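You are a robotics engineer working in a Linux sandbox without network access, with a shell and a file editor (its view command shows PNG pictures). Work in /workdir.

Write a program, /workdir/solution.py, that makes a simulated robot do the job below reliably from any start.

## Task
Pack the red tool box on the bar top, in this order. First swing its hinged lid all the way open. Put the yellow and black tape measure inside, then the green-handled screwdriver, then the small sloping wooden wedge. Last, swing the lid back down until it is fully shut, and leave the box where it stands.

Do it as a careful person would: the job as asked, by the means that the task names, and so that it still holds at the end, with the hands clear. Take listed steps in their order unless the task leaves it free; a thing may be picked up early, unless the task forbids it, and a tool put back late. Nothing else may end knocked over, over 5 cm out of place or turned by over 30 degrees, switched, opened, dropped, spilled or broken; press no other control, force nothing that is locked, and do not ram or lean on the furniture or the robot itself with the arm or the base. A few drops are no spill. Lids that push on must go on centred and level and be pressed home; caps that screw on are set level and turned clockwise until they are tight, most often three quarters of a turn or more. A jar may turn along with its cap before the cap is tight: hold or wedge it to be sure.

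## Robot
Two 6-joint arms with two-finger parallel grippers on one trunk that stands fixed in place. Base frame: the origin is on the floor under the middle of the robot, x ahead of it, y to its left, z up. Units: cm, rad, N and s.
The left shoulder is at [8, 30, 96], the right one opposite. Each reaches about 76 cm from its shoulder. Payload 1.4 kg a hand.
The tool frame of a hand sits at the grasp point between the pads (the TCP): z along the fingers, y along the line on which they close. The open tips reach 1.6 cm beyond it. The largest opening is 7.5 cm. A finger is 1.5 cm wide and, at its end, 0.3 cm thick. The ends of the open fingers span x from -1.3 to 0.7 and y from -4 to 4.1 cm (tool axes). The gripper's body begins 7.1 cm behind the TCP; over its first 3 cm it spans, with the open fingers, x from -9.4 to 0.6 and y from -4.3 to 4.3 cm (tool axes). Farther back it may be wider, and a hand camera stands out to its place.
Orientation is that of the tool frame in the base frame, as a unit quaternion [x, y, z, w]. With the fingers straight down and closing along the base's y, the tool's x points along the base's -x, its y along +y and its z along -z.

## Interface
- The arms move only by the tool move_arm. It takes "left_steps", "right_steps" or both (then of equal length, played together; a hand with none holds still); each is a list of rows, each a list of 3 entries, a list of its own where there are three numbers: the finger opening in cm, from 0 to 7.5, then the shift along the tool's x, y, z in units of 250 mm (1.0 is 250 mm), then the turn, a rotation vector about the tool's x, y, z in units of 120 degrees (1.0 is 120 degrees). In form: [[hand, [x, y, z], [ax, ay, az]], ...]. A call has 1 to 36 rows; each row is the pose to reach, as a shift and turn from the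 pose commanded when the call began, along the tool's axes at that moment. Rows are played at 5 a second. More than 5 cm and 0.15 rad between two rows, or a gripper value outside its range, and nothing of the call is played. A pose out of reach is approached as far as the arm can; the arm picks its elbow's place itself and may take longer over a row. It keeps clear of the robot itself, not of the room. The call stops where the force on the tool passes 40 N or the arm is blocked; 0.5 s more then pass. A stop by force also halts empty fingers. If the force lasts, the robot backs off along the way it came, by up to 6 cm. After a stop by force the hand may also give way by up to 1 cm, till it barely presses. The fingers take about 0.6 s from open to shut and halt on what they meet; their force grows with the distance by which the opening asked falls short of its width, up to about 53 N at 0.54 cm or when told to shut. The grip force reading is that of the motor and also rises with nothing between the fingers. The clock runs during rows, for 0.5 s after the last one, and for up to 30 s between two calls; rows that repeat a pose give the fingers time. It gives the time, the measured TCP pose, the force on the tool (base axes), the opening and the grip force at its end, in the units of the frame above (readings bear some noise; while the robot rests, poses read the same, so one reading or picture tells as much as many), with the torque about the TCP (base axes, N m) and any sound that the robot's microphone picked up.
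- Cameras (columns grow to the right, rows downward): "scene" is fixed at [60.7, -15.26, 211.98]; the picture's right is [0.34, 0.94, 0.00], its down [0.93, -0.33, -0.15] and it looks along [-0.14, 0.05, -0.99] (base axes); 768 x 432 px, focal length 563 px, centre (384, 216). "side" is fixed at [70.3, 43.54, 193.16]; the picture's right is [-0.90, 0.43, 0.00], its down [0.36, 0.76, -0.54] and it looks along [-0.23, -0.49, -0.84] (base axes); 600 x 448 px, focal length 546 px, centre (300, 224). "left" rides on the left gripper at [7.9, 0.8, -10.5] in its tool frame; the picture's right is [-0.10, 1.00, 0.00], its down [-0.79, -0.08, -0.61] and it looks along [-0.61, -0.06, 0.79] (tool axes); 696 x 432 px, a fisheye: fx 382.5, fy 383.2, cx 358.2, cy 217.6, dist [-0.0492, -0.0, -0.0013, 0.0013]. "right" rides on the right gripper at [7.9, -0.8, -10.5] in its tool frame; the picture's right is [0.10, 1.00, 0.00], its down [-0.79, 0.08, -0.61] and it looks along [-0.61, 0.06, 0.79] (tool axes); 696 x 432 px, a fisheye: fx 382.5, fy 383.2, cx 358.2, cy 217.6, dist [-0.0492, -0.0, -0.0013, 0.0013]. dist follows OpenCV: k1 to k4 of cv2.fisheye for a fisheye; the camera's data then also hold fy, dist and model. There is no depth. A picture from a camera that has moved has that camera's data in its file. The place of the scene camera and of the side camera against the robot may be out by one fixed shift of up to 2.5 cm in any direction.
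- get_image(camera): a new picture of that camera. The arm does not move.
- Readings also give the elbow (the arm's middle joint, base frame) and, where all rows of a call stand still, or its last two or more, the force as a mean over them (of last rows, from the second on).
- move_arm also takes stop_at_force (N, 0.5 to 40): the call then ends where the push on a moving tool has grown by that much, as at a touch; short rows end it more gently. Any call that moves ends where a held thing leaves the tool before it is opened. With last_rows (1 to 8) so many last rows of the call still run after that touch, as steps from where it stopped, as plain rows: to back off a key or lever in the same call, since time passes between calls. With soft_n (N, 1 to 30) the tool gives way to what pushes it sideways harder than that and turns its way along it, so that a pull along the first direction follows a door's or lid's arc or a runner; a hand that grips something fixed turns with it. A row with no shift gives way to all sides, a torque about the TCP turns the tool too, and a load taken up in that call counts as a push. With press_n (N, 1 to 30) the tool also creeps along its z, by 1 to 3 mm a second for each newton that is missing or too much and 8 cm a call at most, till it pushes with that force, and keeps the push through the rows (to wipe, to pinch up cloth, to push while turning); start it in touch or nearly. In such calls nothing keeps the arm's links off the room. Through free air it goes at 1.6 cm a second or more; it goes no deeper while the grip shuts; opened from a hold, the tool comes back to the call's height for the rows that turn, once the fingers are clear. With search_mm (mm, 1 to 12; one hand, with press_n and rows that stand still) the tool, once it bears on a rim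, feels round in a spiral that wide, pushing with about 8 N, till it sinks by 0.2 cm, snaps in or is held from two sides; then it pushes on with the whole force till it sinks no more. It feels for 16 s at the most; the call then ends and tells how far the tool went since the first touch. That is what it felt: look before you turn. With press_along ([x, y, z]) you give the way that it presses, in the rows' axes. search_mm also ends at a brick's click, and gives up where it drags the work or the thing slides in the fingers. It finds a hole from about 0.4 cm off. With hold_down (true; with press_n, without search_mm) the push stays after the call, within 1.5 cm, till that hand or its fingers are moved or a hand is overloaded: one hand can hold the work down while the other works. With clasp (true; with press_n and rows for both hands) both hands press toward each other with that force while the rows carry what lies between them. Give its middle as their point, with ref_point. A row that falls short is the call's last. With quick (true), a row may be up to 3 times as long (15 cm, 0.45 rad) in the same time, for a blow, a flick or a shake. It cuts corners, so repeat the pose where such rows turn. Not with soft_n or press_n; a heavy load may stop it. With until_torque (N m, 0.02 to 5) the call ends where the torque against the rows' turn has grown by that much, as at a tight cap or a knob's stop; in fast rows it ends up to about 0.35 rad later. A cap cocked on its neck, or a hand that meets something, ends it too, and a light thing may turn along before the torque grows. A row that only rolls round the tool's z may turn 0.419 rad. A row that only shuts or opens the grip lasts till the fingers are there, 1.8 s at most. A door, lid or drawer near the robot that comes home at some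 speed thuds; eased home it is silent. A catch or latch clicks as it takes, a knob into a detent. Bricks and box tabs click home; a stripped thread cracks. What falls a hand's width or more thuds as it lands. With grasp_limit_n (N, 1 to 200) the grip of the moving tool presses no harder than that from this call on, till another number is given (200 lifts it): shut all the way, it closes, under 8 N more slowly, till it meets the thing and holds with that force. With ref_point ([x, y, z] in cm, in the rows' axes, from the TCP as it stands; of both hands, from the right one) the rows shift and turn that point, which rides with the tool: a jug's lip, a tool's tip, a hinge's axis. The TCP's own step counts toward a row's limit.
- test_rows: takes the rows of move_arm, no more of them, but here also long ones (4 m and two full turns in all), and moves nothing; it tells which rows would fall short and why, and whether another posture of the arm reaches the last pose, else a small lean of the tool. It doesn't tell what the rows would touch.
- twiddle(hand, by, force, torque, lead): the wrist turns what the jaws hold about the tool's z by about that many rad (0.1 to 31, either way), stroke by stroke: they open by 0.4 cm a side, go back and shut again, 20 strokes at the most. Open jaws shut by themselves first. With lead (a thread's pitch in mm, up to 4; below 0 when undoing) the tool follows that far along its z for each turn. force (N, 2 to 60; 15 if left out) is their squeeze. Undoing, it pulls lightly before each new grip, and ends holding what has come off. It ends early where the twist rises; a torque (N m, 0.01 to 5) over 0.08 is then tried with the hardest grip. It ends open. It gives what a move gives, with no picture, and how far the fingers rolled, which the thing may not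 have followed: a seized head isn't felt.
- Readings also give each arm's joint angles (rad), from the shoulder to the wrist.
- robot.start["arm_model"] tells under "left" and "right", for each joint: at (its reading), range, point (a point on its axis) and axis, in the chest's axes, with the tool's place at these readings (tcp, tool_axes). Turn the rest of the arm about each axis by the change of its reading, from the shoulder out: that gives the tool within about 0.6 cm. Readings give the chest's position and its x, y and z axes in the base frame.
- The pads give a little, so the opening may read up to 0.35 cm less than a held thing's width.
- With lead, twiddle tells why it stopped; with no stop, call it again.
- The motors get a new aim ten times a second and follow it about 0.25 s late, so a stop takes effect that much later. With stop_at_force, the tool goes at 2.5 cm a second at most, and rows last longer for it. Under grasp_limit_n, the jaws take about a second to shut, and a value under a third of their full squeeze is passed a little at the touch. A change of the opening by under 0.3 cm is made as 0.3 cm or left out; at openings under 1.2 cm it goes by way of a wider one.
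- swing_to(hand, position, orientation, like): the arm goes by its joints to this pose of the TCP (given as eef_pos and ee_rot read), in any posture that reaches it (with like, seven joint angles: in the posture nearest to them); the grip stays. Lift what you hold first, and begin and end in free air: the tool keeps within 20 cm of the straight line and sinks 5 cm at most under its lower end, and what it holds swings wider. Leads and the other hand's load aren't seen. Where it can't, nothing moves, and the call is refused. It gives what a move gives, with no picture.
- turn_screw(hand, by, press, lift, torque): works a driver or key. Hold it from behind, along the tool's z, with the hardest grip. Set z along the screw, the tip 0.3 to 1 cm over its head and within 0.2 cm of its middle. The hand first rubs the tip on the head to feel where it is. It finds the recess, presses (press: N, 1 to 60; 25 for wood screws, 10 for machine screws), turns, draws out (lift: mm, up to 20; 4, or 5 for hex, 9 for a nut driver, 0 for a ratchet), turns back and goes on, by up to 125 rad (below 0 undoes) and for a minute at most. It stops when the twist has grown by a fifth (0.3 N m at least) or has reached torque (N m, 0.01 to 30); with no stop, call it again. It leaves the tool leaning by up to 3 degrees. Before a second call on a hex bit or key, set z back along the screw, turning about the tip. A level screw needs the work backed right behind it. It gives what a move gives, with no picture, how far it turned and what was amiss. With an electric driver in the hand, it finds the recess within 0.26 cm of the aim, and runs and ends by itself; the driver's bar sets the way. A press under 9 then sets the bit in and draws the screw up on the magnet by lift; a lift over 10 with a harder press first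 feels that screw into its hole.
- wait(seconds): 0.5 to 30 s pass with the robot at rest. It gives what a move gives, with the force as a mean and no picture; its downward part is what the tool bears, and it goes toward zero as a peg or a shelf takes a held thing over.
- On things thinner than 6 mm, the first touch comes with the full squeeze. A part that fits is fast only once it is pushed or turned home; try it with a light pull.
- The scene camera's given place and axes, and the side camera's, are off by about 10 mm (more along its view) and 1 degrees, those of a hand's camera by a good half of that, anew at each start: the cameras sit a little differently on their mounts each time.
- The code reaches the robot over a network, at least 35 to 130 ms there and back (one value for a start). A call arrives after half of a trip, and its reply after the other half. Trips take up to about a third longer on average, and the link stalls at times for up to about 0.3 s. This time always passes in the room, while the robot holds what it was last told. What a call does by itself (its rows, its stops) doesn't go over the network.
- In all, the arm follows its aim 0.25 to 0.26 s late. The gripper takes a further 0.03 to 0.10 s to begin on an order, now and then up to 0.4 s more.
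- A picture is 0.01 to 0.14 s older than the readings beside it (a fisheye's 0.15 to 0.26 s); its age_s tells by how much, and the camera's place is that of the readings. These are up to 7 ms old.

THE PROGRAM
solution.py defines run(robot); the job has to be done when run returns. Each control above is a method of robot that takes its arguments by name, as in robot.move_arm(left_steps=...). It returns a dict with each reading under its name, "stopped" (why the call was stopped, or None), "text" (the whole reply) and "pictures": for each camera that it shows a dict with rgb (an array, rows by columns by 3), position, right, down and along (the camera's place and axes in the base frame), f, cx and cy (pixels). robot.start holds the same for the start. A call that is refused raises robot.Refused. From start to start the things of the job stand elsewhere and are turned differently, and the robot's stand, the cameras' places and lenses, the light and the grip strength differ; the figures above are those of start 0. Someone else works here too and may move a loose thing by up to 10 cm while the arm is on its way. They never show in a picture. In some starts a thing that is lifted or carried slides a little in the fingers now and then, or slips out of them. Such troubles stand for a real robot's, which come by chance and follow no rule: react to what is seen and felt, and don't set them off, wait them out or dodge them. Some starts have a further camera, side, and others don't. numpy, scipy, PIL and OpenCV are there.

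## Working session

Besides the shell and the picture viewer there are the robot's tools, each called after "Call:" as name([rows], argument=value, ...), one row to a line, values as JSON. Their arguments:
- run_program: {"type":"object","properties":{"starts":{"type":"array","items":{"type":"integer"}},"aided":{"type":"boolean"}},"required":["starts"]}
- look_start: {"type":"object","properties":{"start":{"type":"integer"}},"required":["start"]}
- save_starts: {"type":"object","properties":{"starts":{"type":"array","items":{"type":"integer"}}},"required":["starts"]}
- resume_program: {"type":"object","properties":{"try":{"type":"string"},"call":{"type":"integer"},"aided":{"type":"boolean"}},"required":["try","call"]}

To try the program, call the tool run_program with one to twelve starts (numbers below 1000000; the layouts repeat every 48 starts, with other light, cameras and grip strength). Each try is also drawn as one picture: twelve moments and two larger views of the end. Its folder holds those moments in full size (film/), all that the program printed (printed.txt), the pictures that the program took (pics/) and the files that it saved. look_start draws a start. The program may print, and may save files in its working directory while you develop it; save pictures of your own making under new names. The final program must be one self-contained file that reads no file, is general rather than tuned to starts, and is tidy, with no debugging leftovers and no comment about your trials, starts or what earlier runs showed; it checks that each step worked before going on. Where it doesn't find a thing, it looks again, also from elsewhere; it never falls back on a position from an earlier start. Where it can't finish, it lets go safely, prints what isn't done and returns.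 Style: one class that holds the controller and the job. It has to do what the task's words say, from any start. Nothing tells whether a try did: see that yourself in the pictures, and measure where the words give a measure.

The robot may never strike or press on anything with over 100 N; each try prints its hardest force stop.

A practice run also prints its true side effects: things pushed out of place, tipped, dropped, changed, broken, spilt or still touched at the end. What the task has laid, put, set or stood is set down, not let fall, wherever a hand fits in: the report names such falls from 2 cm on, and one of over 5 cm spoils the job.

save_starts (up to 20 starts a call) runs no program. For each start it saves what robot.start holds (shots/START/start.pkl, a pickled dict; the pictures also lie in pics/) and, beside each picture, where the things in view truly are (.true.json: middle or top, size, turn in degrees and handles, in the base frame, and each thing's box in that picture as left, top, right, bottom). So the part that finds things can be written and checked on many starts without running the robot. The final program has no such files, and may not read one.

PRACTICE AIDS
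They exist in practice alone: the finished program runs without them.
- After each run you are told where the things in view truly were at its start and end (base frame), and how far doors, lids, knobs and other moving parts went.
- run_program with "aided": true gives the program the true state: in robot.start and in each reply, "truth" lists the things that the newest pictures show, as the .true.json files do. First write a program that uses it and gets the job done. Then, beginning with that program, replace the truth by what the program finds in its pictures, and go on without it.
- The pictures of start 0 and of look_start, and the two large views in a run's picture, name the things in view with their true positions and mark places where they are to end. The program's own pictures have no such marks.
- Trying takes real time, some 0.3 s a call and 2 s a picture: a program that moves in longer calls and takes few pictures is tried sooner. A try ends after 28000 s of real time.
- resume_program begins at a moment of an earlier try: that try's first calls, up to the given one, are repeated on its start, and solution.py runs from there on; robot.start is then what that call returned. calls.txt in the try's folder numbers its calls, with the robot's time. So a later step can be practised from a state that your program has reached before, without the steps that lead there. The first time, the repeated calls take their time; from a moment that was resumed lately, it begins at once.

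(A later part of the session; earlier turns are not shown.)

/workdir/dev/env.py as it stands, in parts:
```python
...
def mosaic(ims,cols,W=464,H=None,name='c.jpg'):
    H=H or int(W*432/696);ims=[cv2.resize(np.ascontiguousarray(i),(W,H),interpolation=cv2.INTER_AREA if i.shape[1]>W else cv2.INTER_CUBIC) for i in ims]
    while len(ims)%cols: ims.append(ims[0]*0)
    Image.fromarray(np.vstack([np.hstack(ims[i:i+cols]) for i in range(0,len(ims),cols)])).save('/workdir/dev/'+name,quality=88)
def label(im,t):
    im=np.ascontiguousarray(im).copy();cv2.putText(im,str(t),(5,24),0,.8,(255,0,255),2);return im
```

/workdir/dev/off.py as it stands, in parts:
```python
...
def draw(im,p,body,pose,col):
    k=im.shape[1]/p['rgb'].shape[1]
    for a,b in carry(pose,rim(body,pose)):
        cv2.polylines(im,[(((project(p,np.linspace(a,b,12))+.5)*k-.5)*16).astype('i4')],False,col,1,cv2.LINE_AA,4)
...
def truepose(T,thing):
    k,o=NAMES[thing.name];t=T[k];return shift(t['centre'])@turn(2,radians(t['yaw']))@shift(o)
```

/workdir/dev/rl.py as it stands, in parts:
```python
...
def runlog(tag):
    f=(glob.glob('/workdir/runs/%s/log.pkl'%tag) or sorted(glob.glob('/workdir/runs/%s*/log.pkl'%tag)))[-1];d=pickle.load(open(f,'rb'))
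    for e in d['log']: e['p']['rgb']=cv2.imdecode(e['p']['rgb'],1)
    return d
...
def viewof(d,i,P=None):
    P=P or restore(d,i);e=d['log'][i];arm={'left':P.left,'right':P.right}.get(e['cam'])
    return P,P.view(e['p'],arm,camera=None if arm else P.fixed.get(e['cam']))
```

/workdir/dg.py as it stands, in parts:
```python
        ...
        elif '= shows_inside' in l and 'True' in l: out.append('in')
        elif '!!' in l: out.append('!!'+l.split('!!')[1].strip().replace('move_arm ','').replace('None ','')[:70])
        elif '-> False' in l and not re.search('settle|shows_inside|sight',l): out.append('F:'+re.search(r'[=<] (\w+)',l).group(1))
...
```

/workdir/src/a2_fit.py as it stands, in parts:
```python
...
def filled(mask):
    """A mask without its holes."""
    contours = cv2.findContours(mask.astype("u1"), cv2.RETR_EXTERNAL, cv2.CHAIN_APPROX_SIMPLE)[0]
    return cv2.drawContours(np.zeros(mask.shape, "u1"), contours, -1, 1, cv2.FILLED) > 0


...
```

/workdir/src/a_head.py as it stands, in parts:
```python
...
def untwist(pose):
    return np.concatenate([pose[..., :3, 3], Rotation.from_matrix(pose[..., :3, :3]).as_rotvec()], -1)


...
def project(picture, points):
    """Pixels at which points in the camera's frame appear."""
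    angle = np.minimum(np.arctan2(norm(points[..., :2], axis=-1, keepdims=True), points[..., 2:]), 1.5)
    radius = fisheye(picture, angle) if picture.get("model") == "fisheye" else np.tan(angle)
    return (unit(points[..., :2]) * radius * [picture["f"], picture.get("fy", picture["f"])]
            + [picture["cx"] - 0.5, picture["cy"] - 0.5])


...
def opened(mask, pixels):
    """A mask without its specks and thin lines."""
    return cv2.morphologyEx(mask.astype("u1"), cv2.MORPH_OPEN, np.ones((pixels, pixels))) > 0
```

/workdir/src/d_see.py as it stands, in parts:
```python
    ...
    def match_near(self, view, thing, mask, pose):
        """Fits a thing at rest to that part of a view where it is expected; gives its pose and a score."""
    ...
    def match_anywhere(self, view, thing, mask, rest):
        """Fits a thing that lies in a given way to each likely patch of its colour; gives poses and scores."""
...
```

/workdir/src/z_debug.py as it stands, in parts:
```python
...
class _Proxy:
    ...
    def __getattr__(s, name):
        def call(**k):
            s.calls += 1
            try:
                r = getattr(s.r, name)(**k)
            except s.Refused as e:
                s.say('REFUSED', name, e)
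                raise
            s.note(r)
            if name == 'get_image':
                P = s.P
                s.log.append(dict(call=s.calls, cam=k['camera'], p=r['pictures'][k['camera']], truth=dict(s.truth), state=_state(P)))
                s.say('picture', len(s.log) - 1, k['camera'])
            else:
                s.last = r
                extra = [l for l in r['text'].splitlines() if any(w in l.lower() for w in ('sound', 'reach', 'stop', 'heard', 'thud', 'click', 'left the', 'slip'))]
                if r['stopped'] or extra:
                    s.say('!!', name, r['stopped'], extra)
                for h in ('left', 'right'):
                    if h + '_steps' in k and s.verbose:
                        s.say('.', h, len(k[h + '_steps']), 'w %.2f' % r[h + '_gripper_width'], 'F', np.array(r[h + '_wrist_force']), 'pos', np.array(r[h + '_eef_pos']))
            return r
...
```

```bash
cd /workdir; ./dg.py 024
```

```text
024_start1057 open: h[16.0/15.0 @63.4,1.4] B[104.2/105.0 @63.4,1.4] 
  tape: +21 Ldrag[-8.75 10.22]5.9 +24 +25 Ldirect1.9 +26 +27 +28 +29 H30(0.5 -0.8 -0.1 1/1) H31(0.2 -0.6 1.2 46/40) H32(0.1 -0.8 1.5 21/17) -33 -34 -35 in 
  scre: +36 Rdirect7.6 +39 +40 H41(0.0 -0.1 0.6 1/0) H42(0.7 -0.0 0.9 35/38) H43(0.4 -0.3 0.8 18/19) -44 -45 -46 -47 +48 
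  wedg: +49 Ldirect4.4 +50 +51 H52(0.0 -0.7 -0.2 1/1) H53(0.3 -0.4 0.3 39/36) H54(0.1 -0.2 0.4 17/14) -55 -56 -57 -58 +59 
  shut: B[105.2/105.0 @63.4,1.4] h[19.0/17.7 @63.4,1.4] h[4.0/5.2 @63.4,1.4] !!['heard: click'] B[0.0/-0.0 @63.4,1.4]
024_start2031 open: h[16.0/14.0 @68.5,-5.3] B[105.6/105.0 @68.5,-5.3] 
  tape: -21 -22 +23 Ldrag[-9.26 4.43]10.1 +26 +27 Lstage6.4 +30 +31 +32 H33(1.0 0.3 -1.3 1/1) H34(0.7 -0.4 -1.0 2/2) H35(0.8 -0.4 -1.2 1/0) +36 Rdirect2.4 +37 +38 +39 H40(1.1 -0.0 -0.1 1/2) H41(0.1 0.0 -0.2 14/14) H42(0.2 -0.4 -0.5 9/9) -43 -44 -45 +46 
  scre: +47 Rdirect2.2 +48 F:slide +49 !!stopped in row 5 (right hand): the force on the tool passed its limit  !!swing_to ['stops so far: 1, the hardest at 40 N'] F:slide !!stopped in row 4 (right hand): the force on the tool passed its limit  !!swing_to ['stops so far: 2, the hardest at 40 N'] !!['stops so far: 2, the hardest at 40 N'] !!['stops so far: 2, the hardest at 40 N'] F:pick +50 Rdirect1.8 !!['stops so far: 2, the hardest at 40 N'] !!['stops so far: 2, the hardest at 40 N'] +51 !!['stops so far: 2, the hardest at 40 N'] +52 !!['stops so far: 2, the hardest at 40 N'] !!['stops so far: 2, the hardest at 40 N'] !!['stops so far: 2, the hardest at 40 N'] !!['stops so far: 2, the hardest at 40 N'] H53(-0.3 -0.5 0.8 1/0) !!['stops so far: 2, the hardest at 40 N'] !!['stops so far: 2, the hardest at 40 N'] H54(0.5 -0.0 0.4 47/48) !!['stops so far: 2, the hardest at 40 N'] H55(0.2 0.1 0.5 24/24) !!['stops so far: 2, the hardest at 40 N'] !!['stops so far: 2, the hardest at 40 N'] !!['stops so far: 2, the hardest at 40 N'] !!['stops so far: 2, the hardest at 40 N'] -56 !!['stops so far: 2, the hardest at 40 N'] !!['stops so far: 2, the hardest at 40 N'] -57 -58 +59 
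  wedg: +60 Rstage5.2 !!['stops so far: 2, the hardest at 40 N'] !!['stops so far: 2, the hardest at 40 N'] +63 !!['stops so far: 2, the hardest at 40 N'] +64 !!['stops so far: 2, the hardest at 40 N'] +65 !!['stops so far: 2, the hardest at 40 N'] !!['stops so far: 2, the hardest at 40 N'] !!['stops so far: 2, the hardest at 40 N'] !!['stops so far: 2, the hardest at 40 N'] H66(0.4 -0.4 0.0 5/8) F:travel F:travel !!['stops so far: 2, the hardest at 40 N'] !!['stops so far: 2, the hardest at 40 N'] H67(-1.0 -0.9 0.5 2/0) !!['stops so far: 2, the hardest at 40 N'] H68(-0.9 -0.9 0.5 2/0) !!['stops so far: 2, the hardest at 40 N'] !!['stops so far: 2, the hardest at 40 N'] !!['stops so far: 2, the hardest at 40 N'] !!['stops so far: 2, the hardest at 40 N'] +69 Rdirect1.9 !!['stops so far: 2, the hardest at 40 N'] !!['stops so far: 2, the hardest at 40 N'] +70 !!['stops so far: 2, the hardest at 40 N'] +71 !!['stops so far: 2, the hardest at 40 N'] !!['stops so far: 2, the hardest at 40 N'] !!['stops so far: 2, the hardest at 40 N'] !!['stops so far: 2, the hardest at 40 N'] !!['stops so far: 2, the hardest at 40 N'] !!['stops so far: 2, the hardest at 40 N'] H72(0.3 0.9 -0.1 1/0) !!['stops so far: 2, the hardest at 40 N'] H73(-0.6 -0.2 -0.2 50/49) !!['stops so far: 2, the hardest at 40 N'] H74(-0.5 -0.7 -0.2 16/16) !!['stops so far: 2, the hardest at 40 N'] !!['stops so far: 2, the hardest at 40 N'] !!['stops so far: 2, the hardest at 40 N'] !!['stops so far: 2, the hardest at 40 N'] +75 !!['stops so far: 2, the hardest at 40 N'] !!['stops so far: 2, the hardest at 40 N'] 
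  shut: !!['stops so far: 2, the hardest at 40 N'] !!['stops so far: 2, the hardest at 40 N'] B[105.6/105.0 @68.5,-5.3] !!['stops so far: 2, the hardest at 40 N'] !!['stops so far: 2, the hardest at 40 N'] !!['stops so far: 2, the hardest at 40 N'] !!['stops so far: 2, the hardest at 40 N'] !!['stops so far: 2, the hardest at 40 N'] !!['stops so far: 2, the hardest at 40 N'] !!['stops so far: 2, the hardest at 40 N'] !!['stops so far: 2, the hardest at 40 N'] !!['stops so far: 2, the hardest at 40 N'] !!['stops so far: 2, the hardest at 40 N'] !!['stops so far: 2, the hardest at 40 N'] !!['stops so far: 2, the hardest at 40 N'] h[19.0/17.1 @68.5,-5.3] !!['stops so far: 2, the hardest at 40 N'] !!['stops so far: 2, the hardest at 40 N'] !!['stops so far: 2, the hardest at 40 N'] !!['stops so far: 2, the hardest at 40 N'] !!['stops so far: 2, the hardest at 40 N'] !!['stops so far: 2, the hardest at 40 N'] h[4.0/2.7 @68.5,-5.3] !!['stops so far: 2, the hardest at 40 N'] !!['stops so far: 2, the hardest at 40 N'] !!['heard: click', 'stops so far: 2, the hardest at 40 N'] !!['stops so far: 2, the hardest at 40 N'] !!['stops so far: 2, the hardest at 40 N'] !!['stops so far: 2, the hardest at 40 N'] !!['stops so far: 2, the hardest at 40 N'] !!['stops so far: 2, the hardest at 40 N'] !!['stops so far: 2, the hardest at 40 N'] !!['stops so far: 2, the hardest at 40 N'] !!['stops so far: 2, the hardest at 40 N'] B[-0.1/-0.0 @68.5,-5.3]
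024_start3002 open: h[16.0/13.6 @68.6,-8.7] B[103.5/105.0 @68.6,-8.8] 
  tape: +21 Lstage5.8 +24 +25 +26 H27(0.5 -0.4 -0.6 1/1) H28(0.2 -0.5 -0.3 1/1) H29(0.1 -0.6 -0.2 1/1) +30 Rdirect2.1 +31 +32 H33(0.9 0.2 -0.2 4/4) H34(0.4 0.0 -0.1 9/8) H35(0.2 -0.4 -0.0 21/21) -36 -37 -38 -39 in 
  scre: +40 Rdrag[-17.67 1.15]14.2 +43 +44 Rdrag[-19.14 1.03]9.5 +47 +48 Rdrag[-17.47 1.68]8.2 +51 +52 Rdrag[-18.1 -12.56]7.7 +55 !!stopped in row 5 (right hand): the force on the tool passed its limit  !!swing_to ['stops so far: 1, the hardest at 40 N'] F:slide F:slide !!['stops so far: 1, the hardest at 40 N'] +56 F:travel Rdrag[-6.03 -7.22]12.0 !!['stops so far: 1, the hardest at 40 N'] !!['stops so far: 1, the hardest at 40 N'] +59 !!['stops so far: 1, the hardest at 40 N'] !!['stops so far: 1, the hardest at 40 N'] !!['stops so far: 1, the hardest at 40 N'] !!['stops so far: 1, the hardest at 40 N'] !!['stops so far: 1, the hardest at 40 N'] !!['stops so far: 1, the hardest at 40 N'] !!['stops so far: 1, the hardest at 40 N'] -60 !!['stops so far: 1, the hardest at 40 N'] +61 Rdrag[-11.39 -13.69]19.7 !!['stops so far: 1, the hardest at 40 N'] F:travel !!['stops so far: 1, the hardest at 40 N'] +64 Rdrag[-18.91 -3.72]19.8 !!['stops so far: 1, the hardest at 40 N'] F:travel !!['stops so far: 1, the hardest at 40 N'] +67 Rdrag[-20. -4.09]18.6 !!['stops so far: 1, the hardest at 40 N'] F:travel !!['stops so far: 1, the hardest at 40 N'] +70 Rdrag[-20. -5.27]22.5 !!['stops so far: 1, the hardest at 40 N'] F:travel !!['stops so far: 1, the hardest at 40 N'] +73 Rdrag[-20. -2.94]23.8 !!['stops so far: 1, the hardest at 40 N'] F:travel !!['stops so far: 1, the hardest at 40 N'] +76 Rdrag[-20. -4.28]23.9 !!['stops so far: 1, the hardest at 40 N'] F:travel !!['stops so far: 1, the hardest at 40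 N'] +79 Rdrag[-19.72 -4.22]20.2 !!['stops so far: 1, the hardest at 40 N'] F:travel !!['stops so far: 1, the hardest at 40 N'] +82 Rdrag[-20. -3.09]23.2 !!['stops so far: 1, the hardest at 40 N'] F:travel !!['stops so far: 1, the hardest at 40 N'] +85 Rdrag[-20. -3.14]21.7 !!['stops so far: 1, the hardest at 40 N'] F:travel !!['stops so far: 1, the hardest at 40 N']
024_start4026 open: h[16.0/16.5 @63.1,19.4] B[105.2/105.0 @63.1,19.4] 
  tape: +21 Ldrag[-16.07 -17.69]18.8 +24 -25 +26 Lstage4.9 +29 +30 F:pick +31 Ldirect0.7 +32 +33 F:pick +34 Ldirect0.5 +35 +36 +37 F:pick +38 Ldirect0.5 +39 +40 F:pick +41 Ldirect0.7 +42 +43 F:pick +44 Ldirect0.4 +45 +46 F:pick +47 Ldirect0.4 +48 +49 H50(-0.0 -0.2 0.4 2/1) H51(0.3 -0.3 0.3 17/18) H52(0.4 -0.5 0.3 8/8) -53 -54 -55 -56 -57 in 
  scre: +58 Ldirect2.7 +59 +60 F:slide F:pick +61 Ldirect2.8 +62 +63 H64(0.4 0.4 1.1 7/12) H65(0.7 -0.4 0.8 34/31) H66(0.5 -0.2 0.8 26/24) -67 -68 -69 -70 +71 
  wedg: +72 Ldirect0.7 +73 +74 H75(0.1 -0.6 0.0 0/0) H76(0.3 -0.4 0.5 18/16) H77(0.2 -0.4 0.4 4/3) -78 -79 -80 in 
  shut: B[105.6/105.0 @63.1,19.4] h[19.0/17.6 @63.1,19.4] h[4.0/5.4 @63.1,19.4] !!['heard: click'] B[0.0/-0.0 @63.1,19.4]
024_start5037 open: h[16.0/14.7 @68.4,-3.9] B[105.3/105.0 @68.4,-4.0] 
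  tape: +21 Ldrag[-6.11 -3.85]9.5 +24 +25 Ldrag[-0.13 0.03]8.8 +28 +29 Ldrag[-0.72 0.16]8.9 +32 +33 Ldrag[-0.16 0.04]8.8 +36 +37 Ldrag[-0.21 -0.12]8.9 +40 +41 Ldrag[-0.49 0.11]8.9 +44 +45 Ldrag[-0.52 -0.45]8.8 +48 +49 Lstage13.9 +52 +53 H54(-0.3 -0.1 -0.2 1/0) H55(0.5 -0.7 -0.6 1/1) H56(0.3 -0.7 -0.6 1/0) +57 Rdirect3.7 +58 +59 +60 H61(0.9 -0.6 -0.2 2/3) H62(0.2 -0.5 -0.1 2/1) H63(0.3 -0.8 -0.3 18/18) -64 -65 -66 -67 -68 in 
  scre: +69 Rdirect2.7 +70 +71 H72(-0.1 -0.9 0.7 3/3) H73(0.2 -0.8 0.8 40/41) H74(-0.1 -0.5 1.1 32/32) -75 -76 -77 -78 +79 
  wedg: +80 Rdirect4.3 +81 -82 +83 F:slide F:pick +84 Rdirect4.5 +87 +88 H89(0.1 -0.7 0.3 2/4) H90(0.2 -0.5 0.1 32/32) H91(0.1 -0.6 0.1 19/18) -92 in 
  shut: B[104.4/105.0 @68.4,-4.0] h[19.0/18.3 @68.4,-4.0] h[4.0/3.6 @68.3,-3.9] !!['heard: click'] B[-0.0/-0.0 @68.3,-3.9]
024_start6029 open: h[16.0/15.7 @63.3,-2.4] B[105.2/105.0 @63.3,-2.5] 
  tape: +21 Ldrag[-6.7 -2.42]9.8 +24 +25 Ldirect5.4 +28 +29 H30(0.2 0.3 0.4 1/0) H31(0.7 -0.3 0.3 33/33) H32(0.5 -0.1 0.5 22/22) -33 in !!['heard: thud'] 
  scre: +34 Rdirect3.1 +35 +36 H37(0.1 -0.4 0.6 1/1) H38(0.3 -0.5 0.5 22/22) H39(0.2 -0.5 0.6 10/11) -40 -41 -42 -43 +44 
  wedg: -45 -46 -47 +48 Ldrag[-3.29 13.89]10.6 +51 -52 -53 -54 -55 -56 -57 -58 -59 -60 -61 -62 -63 -64 -65 -66 -67 -68 -69 -70 -71 -72 -73 -74 -75 -76
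```

View /workdir/runs/024_start6029/film.png

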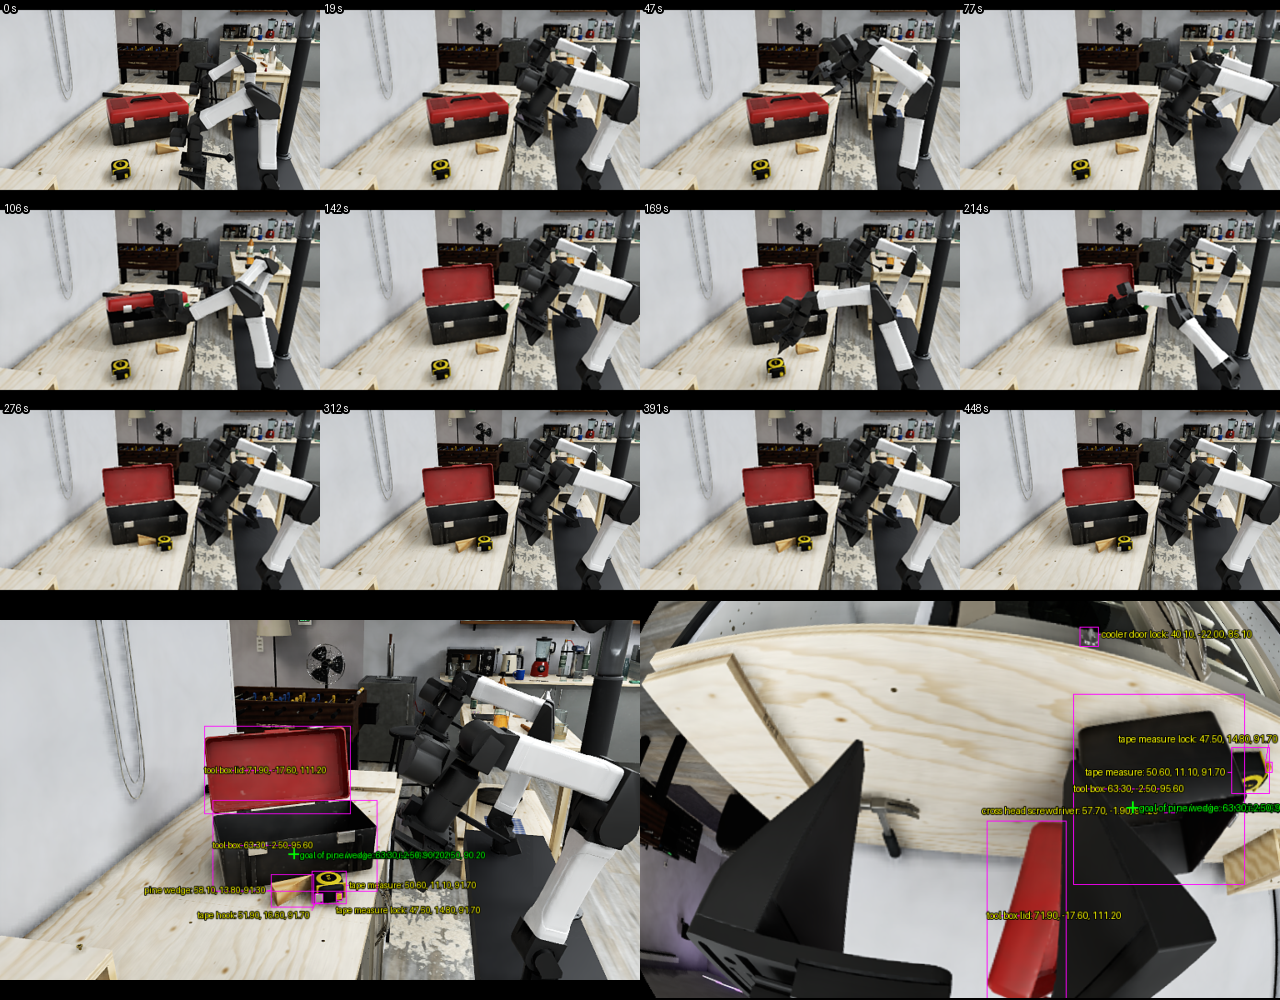

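```bash
cd /workdir; sed -i "s/if any(w in l.lower() for w in ('sound', 'reach', 'stop', /if 'so far' not in l and any(w in l.lower() for w in ('sound', 'reach', 'stop', /" src/z_debug.py; sed -i "s/        elif '!!' in l: /        elif '!!' in l and 'None [\\\\'stops so' in l: pass\n        elif '!!' in l: /" dg.py; cat tr.sh; ./tr.sh 024_start6029 '> put' 42
```

```text
#!/bin/bash
# tr.sh run_start [from-pattern] [lines]
f=$(ls -d /workdir/runs/$1/trace.txt 2>/dev/null || ls -d /workdir/runs/$1*/trace.txt | tail -1)
grep -v '^\[[ 0-9.]*\] *\. ' $f | sed -n "/${2:-survey}/,\$p" | sed -E 's/ +/ /g; s/np.float64//g; s/\[ /[/g; s/ \]/]/g; s/(travel\([a-z]+), \[[^]]*\]/\1/' | cut -c1-${W:-190} | head -${3:-150}
[97 200.7] > put(left, 7.50, None, <function Packer.foresight.<locals>.rate at 0x7fa0b25709a0>)
[97 200.7] = landings(left, tape measure, arr(1, 4, 4), 7.50, 24, None, <function Packer.foresight.<locals>.rate at 0x7fa0b25709a0>) -> n=24 [5.61 6.51 8.09] 
[98 209.2] = travel(left, 3) -> True miss [-0.68 -0.28 0.07 0.01 -0.02 -0.01] w 7.16 
[99 209.2] picture 31 left
[99 209.2] = sight_held(left) -> True w 7.16 s0.87 in_hand [0.3 0.26 0.] | true-est [0.71 -0.27 0.34] tilt 33 est 33 
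[99 209.2] > lower(left, arr(11, 6), <[0.3 0. 0.26] z[-0.71 -0. -0.71]>)
[100 210.1] = settle(left, 0.40, 2) -> True miss [-0.11 -0.18 -0.21 0. -0. -0.] w 7.16 
[102 213.7] picture 32 left
[102 213.7] = sight_held(left) -> True w 7.16 s0.87 in_hand [0.3 0.26 0.] | true-est [0.47 -0.11 0.52] tilt 22 est 22 
[102 213.7] = settle(left, 0.30, 3) -> True miss [0.23 0.18 -0.18 -0.01 0.01 0.] w 7.16 
[103 216.8] = slide(left, <[63.36 -6.85 93.22] z[0.81 -0.24 -0.53]>, 0.70, [0. 0. 0.]) -> True miss [1.03 0.38 0.15 -0.02 0.02 -0.01] w 7.16 
[103 216.8] < lower -> True 
[103 216.8] > release(left, 7.50)
[105 220.0] = grip(left, 7.50) -> None miss [0.87 0.21 0.18 -0.01 0.02 -0.01] w 7.45 
[105 220.0] < release -> None 
[106 224.2] < put -> True (3s cpu)
[106 224.2] > locate(tape measure)
[107 224.2] picture 33 right
[107 224.2] = sight(view, tape measure) -> False <[63.8 -7.12 93.86] z[-0.19 0.29 0.94]> yaw 177 s0.67 | err [-1.3 -4.12 -9.04] 41 deg 
[107 224.2] = shows_inside(view, tape measure) -> True 
[107 224.2] < locate -> None <[63.8 -7.12 93.86] z[-0.19 0.29 0.94]> yaw 177 s0.67 | err [-1.3 -4.12 -9.04] 41 deg 
[107 224.2] < pack -> None (18s cpu)
[107 224.2] > clear()
[108 230.2] !! move_arm None ['heard: thud']
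[108 230.2] = travel(left) -> True miss [0.47 -0.28 -0.01 0. 0.03 -0.01] w 7.50 
[108 230.2] < clear -> None 
[108 230.2] > pack(screwdriver)
[108 230.2] > locate(screwdriver)
[109 230.2] picture 34 right
[109 230.2] = sight(view, screwdriver) -> True <[45.93 -40.72 91.52] z[0. -0. 1.]> yaw -102 s1.25 | err [-0.03 0.17 0.72] 1 deg 
[109 230.2] < locate -> None <[45.93 -40.72 91.52] z[0. -0. 1.]> yaw -102 s1.25 | err [-0.03 0.17 0.72] 1 deg 
[109 230.2] > plan(screwdriver)
[109 230.2] = landings(left, screwdriver, arr(22, 4, 4), 3.90, 5) -> n=110 [8.17 11.02 13.18] 
[109 230.2] = landings(right, screwdriver, arr(22, 4, 4), 3.90, 5) -> n=110 [1.88 1.91 1.99] 
[109 230.2] < plan -> move(right direct cost 3.1) (3s cpu)
[109 230.2] = landings(left, wedge, arr(20, 4, 4), 4.90, 6) -> n=120 [7.7 10.32 8.83] 
[109 230.2] = landings(right, wedge, arr(20, 4, 4), 4.90, 6) -> n=120 [1.85 2.03 2.23] 
[109 230.2] > pick(right, screwdriver, n=1 [1.25])
[110 237.2] = grip(right, 4.90) -> None miss [0.13 0.23 0.28 -0.01 0.01 0.] w 4.90 
[111 240.6] = travel(right) -> True miss [0.02 0.05 0.05 -0.01 -0. -0.] w 4.90 
[112 240.6] picture 35 right
[112 240.6] = sight(view, screwdriver) -> True <[46.27 -41.03 90.99] z[0. 0.01 1.]> yaw -104 s1.12 | err [0.3 -0.14 0.19] 1 deg 
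```

```bash
cd /workdir; cat dev/v1.py dev/rl.py dev/env.py; cd dev; python v1.py 024_start6029 30 31 32 33
```

```text
from rl import *
# v1.py tag i j k ... : pictures with the state after (next log entry) drawn
d=runlog(sys.argv[1]);ims=[]
for i in map(int,sys.argv[2:]):
    P=restore(d,i);e=d['log'][i];Q=restore(d,min(i+1,len(d['log'])-1));arm={'left':P.left,'right':P.right}.get(e['cam'])
    im=(255*(e['p']['rgb']/255.)**float(os.environ.get('G',.7))).astype('u1').copy()
    cam=P.tool(arm)@arm.mount if arm else P.fixed[e['cam']] if P.fixed[e['cam']] is not None else camera_pose(e['p'])
    for t,t2 in zip(P.things,Q.things):
        if arm and arm.held is t:
            draw(im,e['p'],t.bright[0],inv(arm.mount)@t.in_hand,(0,255,255));draw(im,e['p'],t.bright[0],inv(arm.mount)@t2.in_hand,(255,0,255))
        elif t.pose is not None and os.environ.get('ALL'):
            draw(im,e['p'],t.bright[0],inv(cam)@t.pose,(0,255,255))
    if os.environ.get('BOX'):
        draw(im,e['p'],BODY,inv(cam)@P.box,(0,255,0));draw(im,e['p'],LID,inv(cam)@P.box@swung(P.lid),(0,255,0))
    ims.append(label(im,i))
mosaic(ims,int(os.environ.get('C',3)),int(os.environ.get('W',520)))
"""replay helpers for logs written by z_debug"""
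from off import *
class Rob:
    Refused=type('Refused',(Exception,),{})
    def __init__(s,start): s.start=start
def runlog(tag):
    f=(glob.glob('/workdir/runs/%s/log.pkl'%tag) or sorted(glob.glob('/workdir/runs/%s*/log.pkl'%tag)))[-1];d=pickle.load(open(f,'rb'))
    for e in d['log']: e['p']['rgb']=cv2.imdecode(e['p']['rgb'],1)
    return d
def restore(d,i):
    P=Packer(Rob(d['start']));s=d['log'][i]['state'];P.box,P.lid,P.fixed=s['box'],s['lid'],dict(s['fixed'])
    for t in P.things: vars(t).update(s['things'][t.name])
    for a in P.arms:
        vars(a).update(s['arms'][a.name]);a.held=next((t for t in P.things if t.name==a.held),None)
    return P
def viewof(d,i,P=None):
    P=P or restore(d,i);e=d['log'][i];arm={'left':P.left,'right':P.right}.get(e['cam'])
    return P,P.view(e['p'],arm,camera=None if arm else P.fixed.get(e['cam']))
import pickle,glob,sys,time,os
from PIL import Image
for f in ('a_head','b_model'): exec(open('/workdir/src/%s.py'%f).read())
np.set_printoptions(precision=2,suppress=True,linewidth=190)
def logs(pat='01[45]_*'):
    return {int(f.split('start')[1].split('/')[0]):pickle.load(open(f,'rb')) for f in sorted(glob.glob('/workdir/runs/%s/log.pkl'%pat))}
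def mosaic(ims,cols,W=464,H=None,name='c.jpg'):
    H=H or int(W*432/696);ims=[cv2.resize(np.ascontiguousarray(i),(W,H),interpolation=cv2.INTER_AREA if i.shape[1]>W else cv2.INTER_CUBIC) for i in ims]
    while len(ims)%cols: ims.append(ims[0]*0)
    Image.fromarray(np.vstack([np.hstack(ims[i:i+cols]) for i in range(0,len(ims),cols)])).save('/workdir/dev/'+name,quality=88)
def label(im,t):
    im=np.ascontiguousarray(im).copy();cv2.putText(im,str(t),(5,24),0,.8,(255,0,255),2);return im
```

View /workdir/dev/c.jpg

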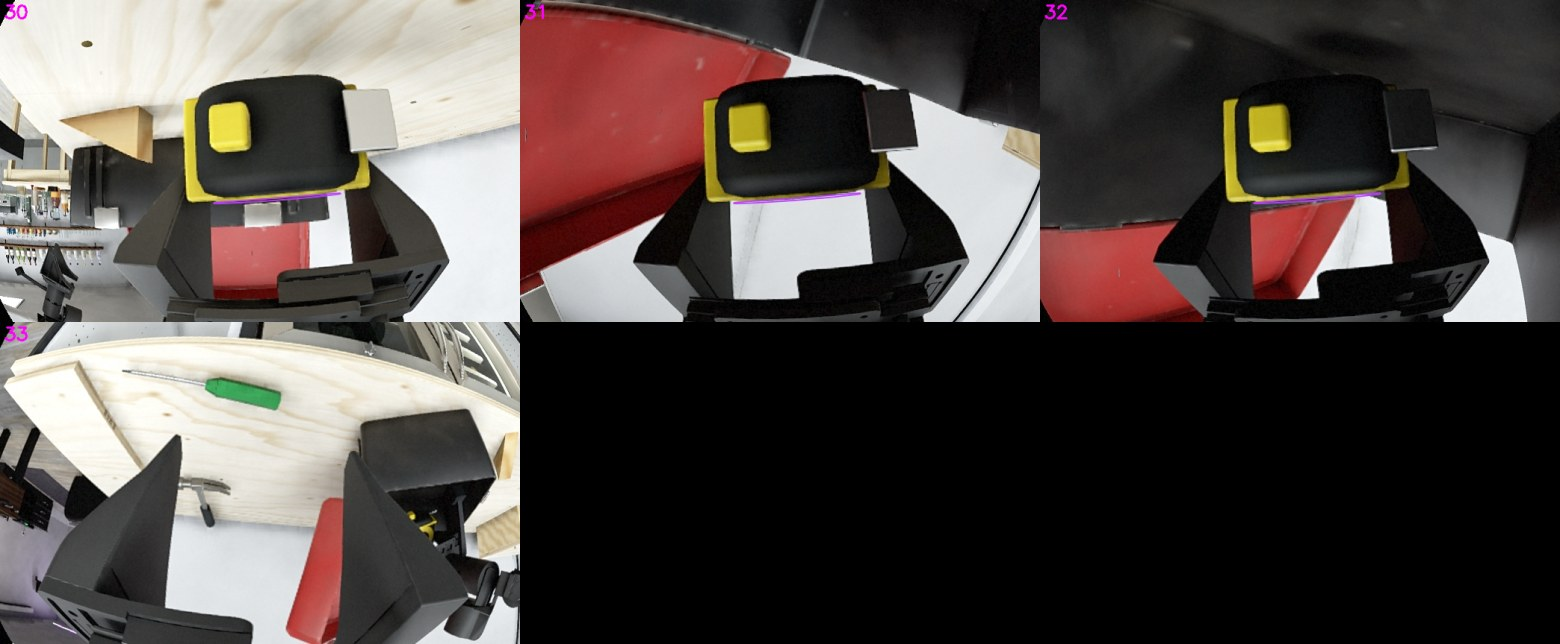

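```bash
cd /workdir; grep -h "sight_held(.*w [67]" runs/02[014]*/trace.txt runs/019*/trace.txt | sed -E 's/.*-> (\w+) (w [0-9.]+).*/\2/' | uniq -c | tr '\n' ';'; echo; grep -A0 -E "^\[ ?(9[3-7]|10[3-6]) " runs/024_start6029/trace.txt | grep ' \. ' | cut -c1-150
```

```text
      3 w 7.14;      3 w 6.96;      3 w 7.11;      6 w 6.94;      3 w 7.11;      3 w 7.03;      3 w 7.13;      3 w 7.15;      3 w 7.16;      6 w 7.12;      1 w 7.02;      1 w 6.97;      1 w 6.89;      1 w 7.09;      1 w 7.03;      1 w 6.98;      3 w 7.12;      3 w 7.06;      3 w 7.13;      3 w 7.11;      3 w 6.94;      6 w 7.12;      3 w 7.16;      5 w 6.96;      3 w 6.98;      4 w 6.93;
[ 93  193.9]       . left 6 w 7.50 F [5.2 2.4 1.4] pos [57.33 33.77 94.11]
[ 94  196.1]       . left 8 w 7.50 F [-1.8  0.3  1.2] pos [58.48 31.95 92.35]
[ 95  197.7]       . left 4 w 7.16 F [-3.6 -0.8  0.3] pos [58.52 31.94 92.35]
[ 96  200.7]     . left 11 w 7.16 F [-7.8 -2.1 -5. ] pos [58.12 31.84 96.74]
[103  216.8]         . left 12 w 7.16 F [0.  0.2 1.4] pos [63.38 -7.44 94.47]
[104  218.6]         . left 4 w 7.45 F [ 2.6 -1.9 -0.3] pos [63.35 -7.29 94.35]
[105  220.0]         . left 4 w 7.45 F [ 2.6 -0.7  0.8] pos [63.35 -7.29 94.34]
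[106  224.2]     . left 18 w 7.35 F [-0.6  1.2 -5.3] pos [ 64.26  -2.53 105.26]
```

```bash
cd /workdir; ./tr.sh 024_start4026 '> pick' 62 | cut -c1-170
```

```text
[84 173.9] > pick(left, tape measure, n=1 [0.03])
[85 179.5] = grip(left, 7.50) -> None miss [-0.04 0.03 -0.24 -0. -0.01 -0.] w 7.50 
[86 183.2] = travel(left) -> True miss [0.1 0.18 -0. -0.01 0.01 -0.] w 7.50 
[87 183.2] picture 29 left
[87 183.2] = sight(view, tape measure) -> True <[44.05 43.44 91.82] z[0. -0. 1.]> yaw -85 s0.74 | err [-0.15 -0.06 0.12] 80 deg 
[87 183.2] = confirm(left, tape measure) -> True 
[88 185.6] = slide(left, <[44.15 42.6 96.28] z[-0.02 0.2 -0.98]>) -> True miss [-0.03 -0.02 -0.05 0. -0. 0.] w 7.50 
[88 185.6] = settle(left, [0.25, 0.08000000000000007, 0.25], 8) -> True miss [-0.03 -0.02 -0.05 0. -0. 0.] w 7.50 
[89 185.6] picture 30 left
[89 185.6] = sight(view, tape measure) -> True <[44.02 43.67 91.88] z[0. -0.01 1.]> yaw -84 s0.75 | err [-0.18 0.17 0.18] 79 deg 
[89 185.6] = confirm(left, tape measure) -> True 
[90 188.2] = slide(left, <[44.07 43.33 93.9] z[-0.03 0.2 -0.98]>, 0.90) -> True miss [-0.15 -0.15 1.88 0.02 -0.02 -0.01] w 7.50 
[90 188.2] > release(left, 7.50)
[92 190.9] = grip(left, 7.50) -> None miss [-0.15 -0.15 1.88 0.02 -0.02 -0.01] w 7.49 
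[92 190.9] < release -> None 
[93 192.9] = slide(left, <[44.19 42.42 98.31] z[-0.03 0.2 -0.98]>) -> True miss [-0.17 0.19 -0.22 -0.01 -0.01 -0.] w 7.50 
[93 192.9] < pick -> False 
[93 192.9] > locate(tape measure)
[94 192.9] picture 31 left
[94 192.9] = sight(view, tape measure) -> True <[44. 43.7 91.76] z[0. -0. 1.]> yaw -92 s0.73 | err [-0.2 -0.1 0.06] 86 deg 
[94 192.9] < locate -> None <[44. 43.7 91.76] z[0. -0. 1.]> yaw -92 s0.73 | err [-0.2 -0.1 0.06] 86 deg 
[94 192.9] > plan(tape measure)
[94 192.9] = landings(left, tape measure, arr(22, 4, 4), 7.50, 5) -> n=110 [0.01 0.03 0.03] 
[94 192.9] = landings(right, tape measure, arr(22, 4, 4), 7.50, 5) -> n=110 [15.01 16.19 17.16] 
[94 192.9] < plan -> move(left direct cost 0.7) (3s cpu)
[94 192.9] = landings(left, screwdriver, arr(20, 4, 4), 3.90, 6) -> n=120 [0.04 0.07 0.06] 
[94 192.9] = landings(right, screwdriver, arr(20, 4, 4), 3.90, 6) -> n=120 [13.9 13.05 15.16] 
[94 192.9] = landings(left, wedge, arr(20, 4, 4), 4.90, 6) -> n=120 [0.04 0.13 0.33] 
[94 192.9] = landings(right, wedge, arr(20, 4, 4), 4.90, 6) -> n=120 [17.38 19.62 18.98] 
[94 192.9] > pick(left, tape measure, n=1 [0.26])
[95 202.5] = grip(left, 7.50) -> None miss [-0.1 0.09 -0.14 -0. -0.01 -0.] w 7.50 
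[96 208.7] = travel(left) -> True miss [0.07 0.01 -0.02 -0. 0. -0.] w 7.50 
[97 208.7] picture 32 left
[97 208.7] = sight(view, tape measure) -> True <[44.15 43.77 91.77] z[0. -0. 1.]> yaw -99 s0.80 | err [-0.05 -0.03 0.07] 93 deg 
[97 208.7] = confirm(left, tape measure) -> True 
[98 210.8] = slide(left, <[43.7 40.91 96.29] z[0.09 0.57 -0.81]>) -> True miss [-0.03 0.04 0.02 -0. 0. 0.] w 7.50 
[98 210.8] = settle(left, [0.25, 0.08000000000000007, 0.25], 8) -> True miss [-0.03 0.04 0.02 -0. 0. 0.] w 7.50 
[99 210.8] picture 33 left
[99 210.8] = sight(view, tape measure) -> True <[44.1 43.76 91.96] z[0. 0. 1.]> yaw -106 s0.78 | err [-0.1 -0.04 0.26] 100 deg 
[99 210.8] = confirm(left, tape measure) -> True 
[100 213.1] = slide(left, <[43.7 42.38 94.45] z[0.16 0.56 -0.82]>, 0.90) -> True miss [0.89 0.2 0.98 -0.02 0.02 0.01] w 7.50 
[100 213.1] > release(left, 7.50)
[102 215.8] = grip(left, 7.50) -> None miss [0.89 0.2 0.98 -0.02 0.02 0.01] w 7.50 
[102 215.8] < release -> None 
[103 217.8] = slide(left, <[42.97 39.88 98.12] z[0.16 0.56 -0.82]>) -> True miss [-0.14 -0.17 -0.15 0.01 -0. -0.] w 7.50 
[103 217.8] < pick -> False 
[103 217.8] > locate(tape measure)
[104 217.8] picture 34 left
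[104 217.8] = sight(view, tape measure) -> True <[44.6 44.67 91.79] z[0. -0. 1.]> yaw -110 s0.80 | err [0. 0.07 0.09] 98 deg 
[104 217.8] < locate -> None <[44.6 44.67 91.79] z[0. -0. 1.]> yaw -110 s0.80 | err [0. 0.07 0.09] 98 deg 
[104 217.8] > plan(tape measure)
[104 217.8] = landings(left, tape measure, arr(22, 4, 4), 7.50, 5) -> n=110 [0. 0.01 0.01] 
[104 217.8] = landings(right, tape measure, arr(22, 4, 4), 7.50, 5) -> n=110 [15.73 17.62 17.9] 
[104 217.8] < plan -> move(left direct cost 0.5) (3s cpu)
[104 217.8] = landings(left, screwdriver, arr(20, 4, 4), 3.90, 6) -> n=120 [0.1 0.1 0.16] 
[104 217.8] = landings(right, screwdriver, arr(20, 4, 4), 3.90, 6) -> n=120 [15.1 17.8 17.56] 
[104 217.8] = landings(left, wedge, arr(20, 4, 4), 4.90, 6) -> n=120 [0.03 0.07 0.19] 
[104 217.8] = landings(right, wedge, arr(20, 4, 4), 4.90, 6) -> n=120 [18.82 19.46 19.87] 
[104 217.8] > pick(left, tape measure, n=1 [0.38])
[105 227.1] = grip(left, 7.50) -> None miss [-0.08 -0.03 -0.01 0. 0. 0.] w 7.50 
[106 228.8] = travel(left) -> True miss [0.02 0.02 0.07 -0. -0. 0.01] w 7.50 
[107 228.8] picture 35 left
```

```bash
cd /workdir/dev; cat v4.py; cat > t24.py <<'E'
from rl import *
tag=sys.argv[1];k=int(sys.argv[2]);d=runlog(tag);ims=[]
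for i in map(int,sys.argv[3:]):
    P,v=viewof(d,i);th=P.things[k];T=d['log'][i]['truth'];O=truepose(T,th)
    mask=getattr(v.masks,th.colour)&~v.hidden;mask=mask if th.dark else filled(opened(mask,3))
    f=lambda p:'%s %.0f'%(p[:3,3]-O[:3,3],np.degrees(norm(untwist(inv(O)@p)[3:])))
    p,s=P.match_near(v,th,mask,th.pose);print(i,'near %.2f'%s,f(p),end=' | ')
    im=v.picture['rgb'].copy()
    for b in th.bright+th.dark[:1]: draw(im,v.picture,b,inv(v.camera)@p,(0,255,255))
    p,s=P.match_near(v,th,mask,O);print('true %.2f'%s,f(p),end=' | ')
    for b in th.bright+th.dark[:1]: draw(im,v.picture,b,inv(v.camera)@p,(255,0,255))
    for p,s in P.match_anywhere(v,th,mask,th.rests[0]): print('any %.2f'%s,f(p),end=' | ')
    print();c=project(v.picture,(inv(v.camera)@O)[:3,3]).astype(int);r=int(8*382/norm((O-v.camera)[:3,3]))
    im=np.pad(im,((300,300),(300,300),(0,0)));ims.append(label(cv2.resize(im[c[1]+300-r:c[1]+300+r,c[0]+300-r:c[0]+300+r],(400,400),interpolation=cv2.INTER_CUBIC),i))
mosaic(ims,4,380,380)
E
python t24.py 024_start4026 0 25 26 29 30 31 32 33 34
```

```text
from rl import *
k=int(sys.argv[1]);ims=[];cache={}
for a in sys.argv[2:]:
    tag,i=a.split(':')[:2];i=int(i)
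    d=cache.setdefault(tag,None) or runlog(tag);cache[tag]=d
    P,v=viewof(d,i);t=P.things[k];p=v.picture;P.sight(v,t)
    c=project(p,carry(inv(v.camera),t.pose[:3,3])).astype(int);R=int(os.environ.get('R',110));x0,y0=np.clip(c-R,0,[696-2*R,432-2*R]);K=3
    for j,im in enumerate(((255*(p['rgb']/255.)**.6).astype('u1').copy(),tint(v))[:int(os.environ.get('N',2))]):
        im=cv2.resize(im,None,fx=K,fy=K,interpolation=cv2.INTER_CUBIC)
        for b in t.bright+t.dark[:1]: draw(im,p,b,inv(v.camera)@t.pose,(0,255,255))
        ims.append(label(im[y0*K:(y0+2*R)*K,x0*K:(x0+2*R)*K],a+' %.2f'%P.score))
W=int(os.environ.get('W',400));mosaic(ims,int(os.environ.get('C',4)),W,W)
25 near 0.48 [ 0.16  0.41 -0.05] 82 | true 0.69 [0.08 0.14 0.22] 1 | any 0.52 [0.08 0.16 0.16] 91 | 
26 near 0.57 [-0.51 -0.49  0.62] 72 | true 0.84 [ 0.18 -0.28 -0.1 ] 3 | any 0.78 [ 0.15 -0.29 -0.07] 2 | 
29 near 0.51 [-0.15 -0.06  0.11] 81 | true 0.77 [-0.13 -0.09  0.04] 1 | any 0.66 [-0.14 -0.09  0.03] 1 | 
30 near 0.53 [-0.18  0.16  0.15] 77 | true 0.76 [-0.17  0.14  0.17] 1 | any 0.69 [-0.17  0.15  0.16] 1 | 
31 near 0.51 [-0.19 -0.1   0.06] 66 | true 0.77 [-0.19 -0.11  0.04] 1 | any 0.68 [-0.19 -0.1   0.04] 1 | 
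32 near 0.54 [-0.02  0.17 -0.02] 98 | true 0.70 [-0.04 -0.04  0.07] 0 | any 0.70 [-0.05 -0.04  0.07] 0 | 
33 near 0.58 [-0.07  0.09  0.2 ] 94 | true 0.68 [-0.05  0.16  0.16] 0 | any 0.56 [-0.03 -0.13  0.27] 93 | 
34 near 0.58 [0.02 0.07 0.09] 99 | true 0.72 [-0.03 -0.01  0.13] 0 | any 0.73 [-0.03 -0.01  0.13] 0 | 
```

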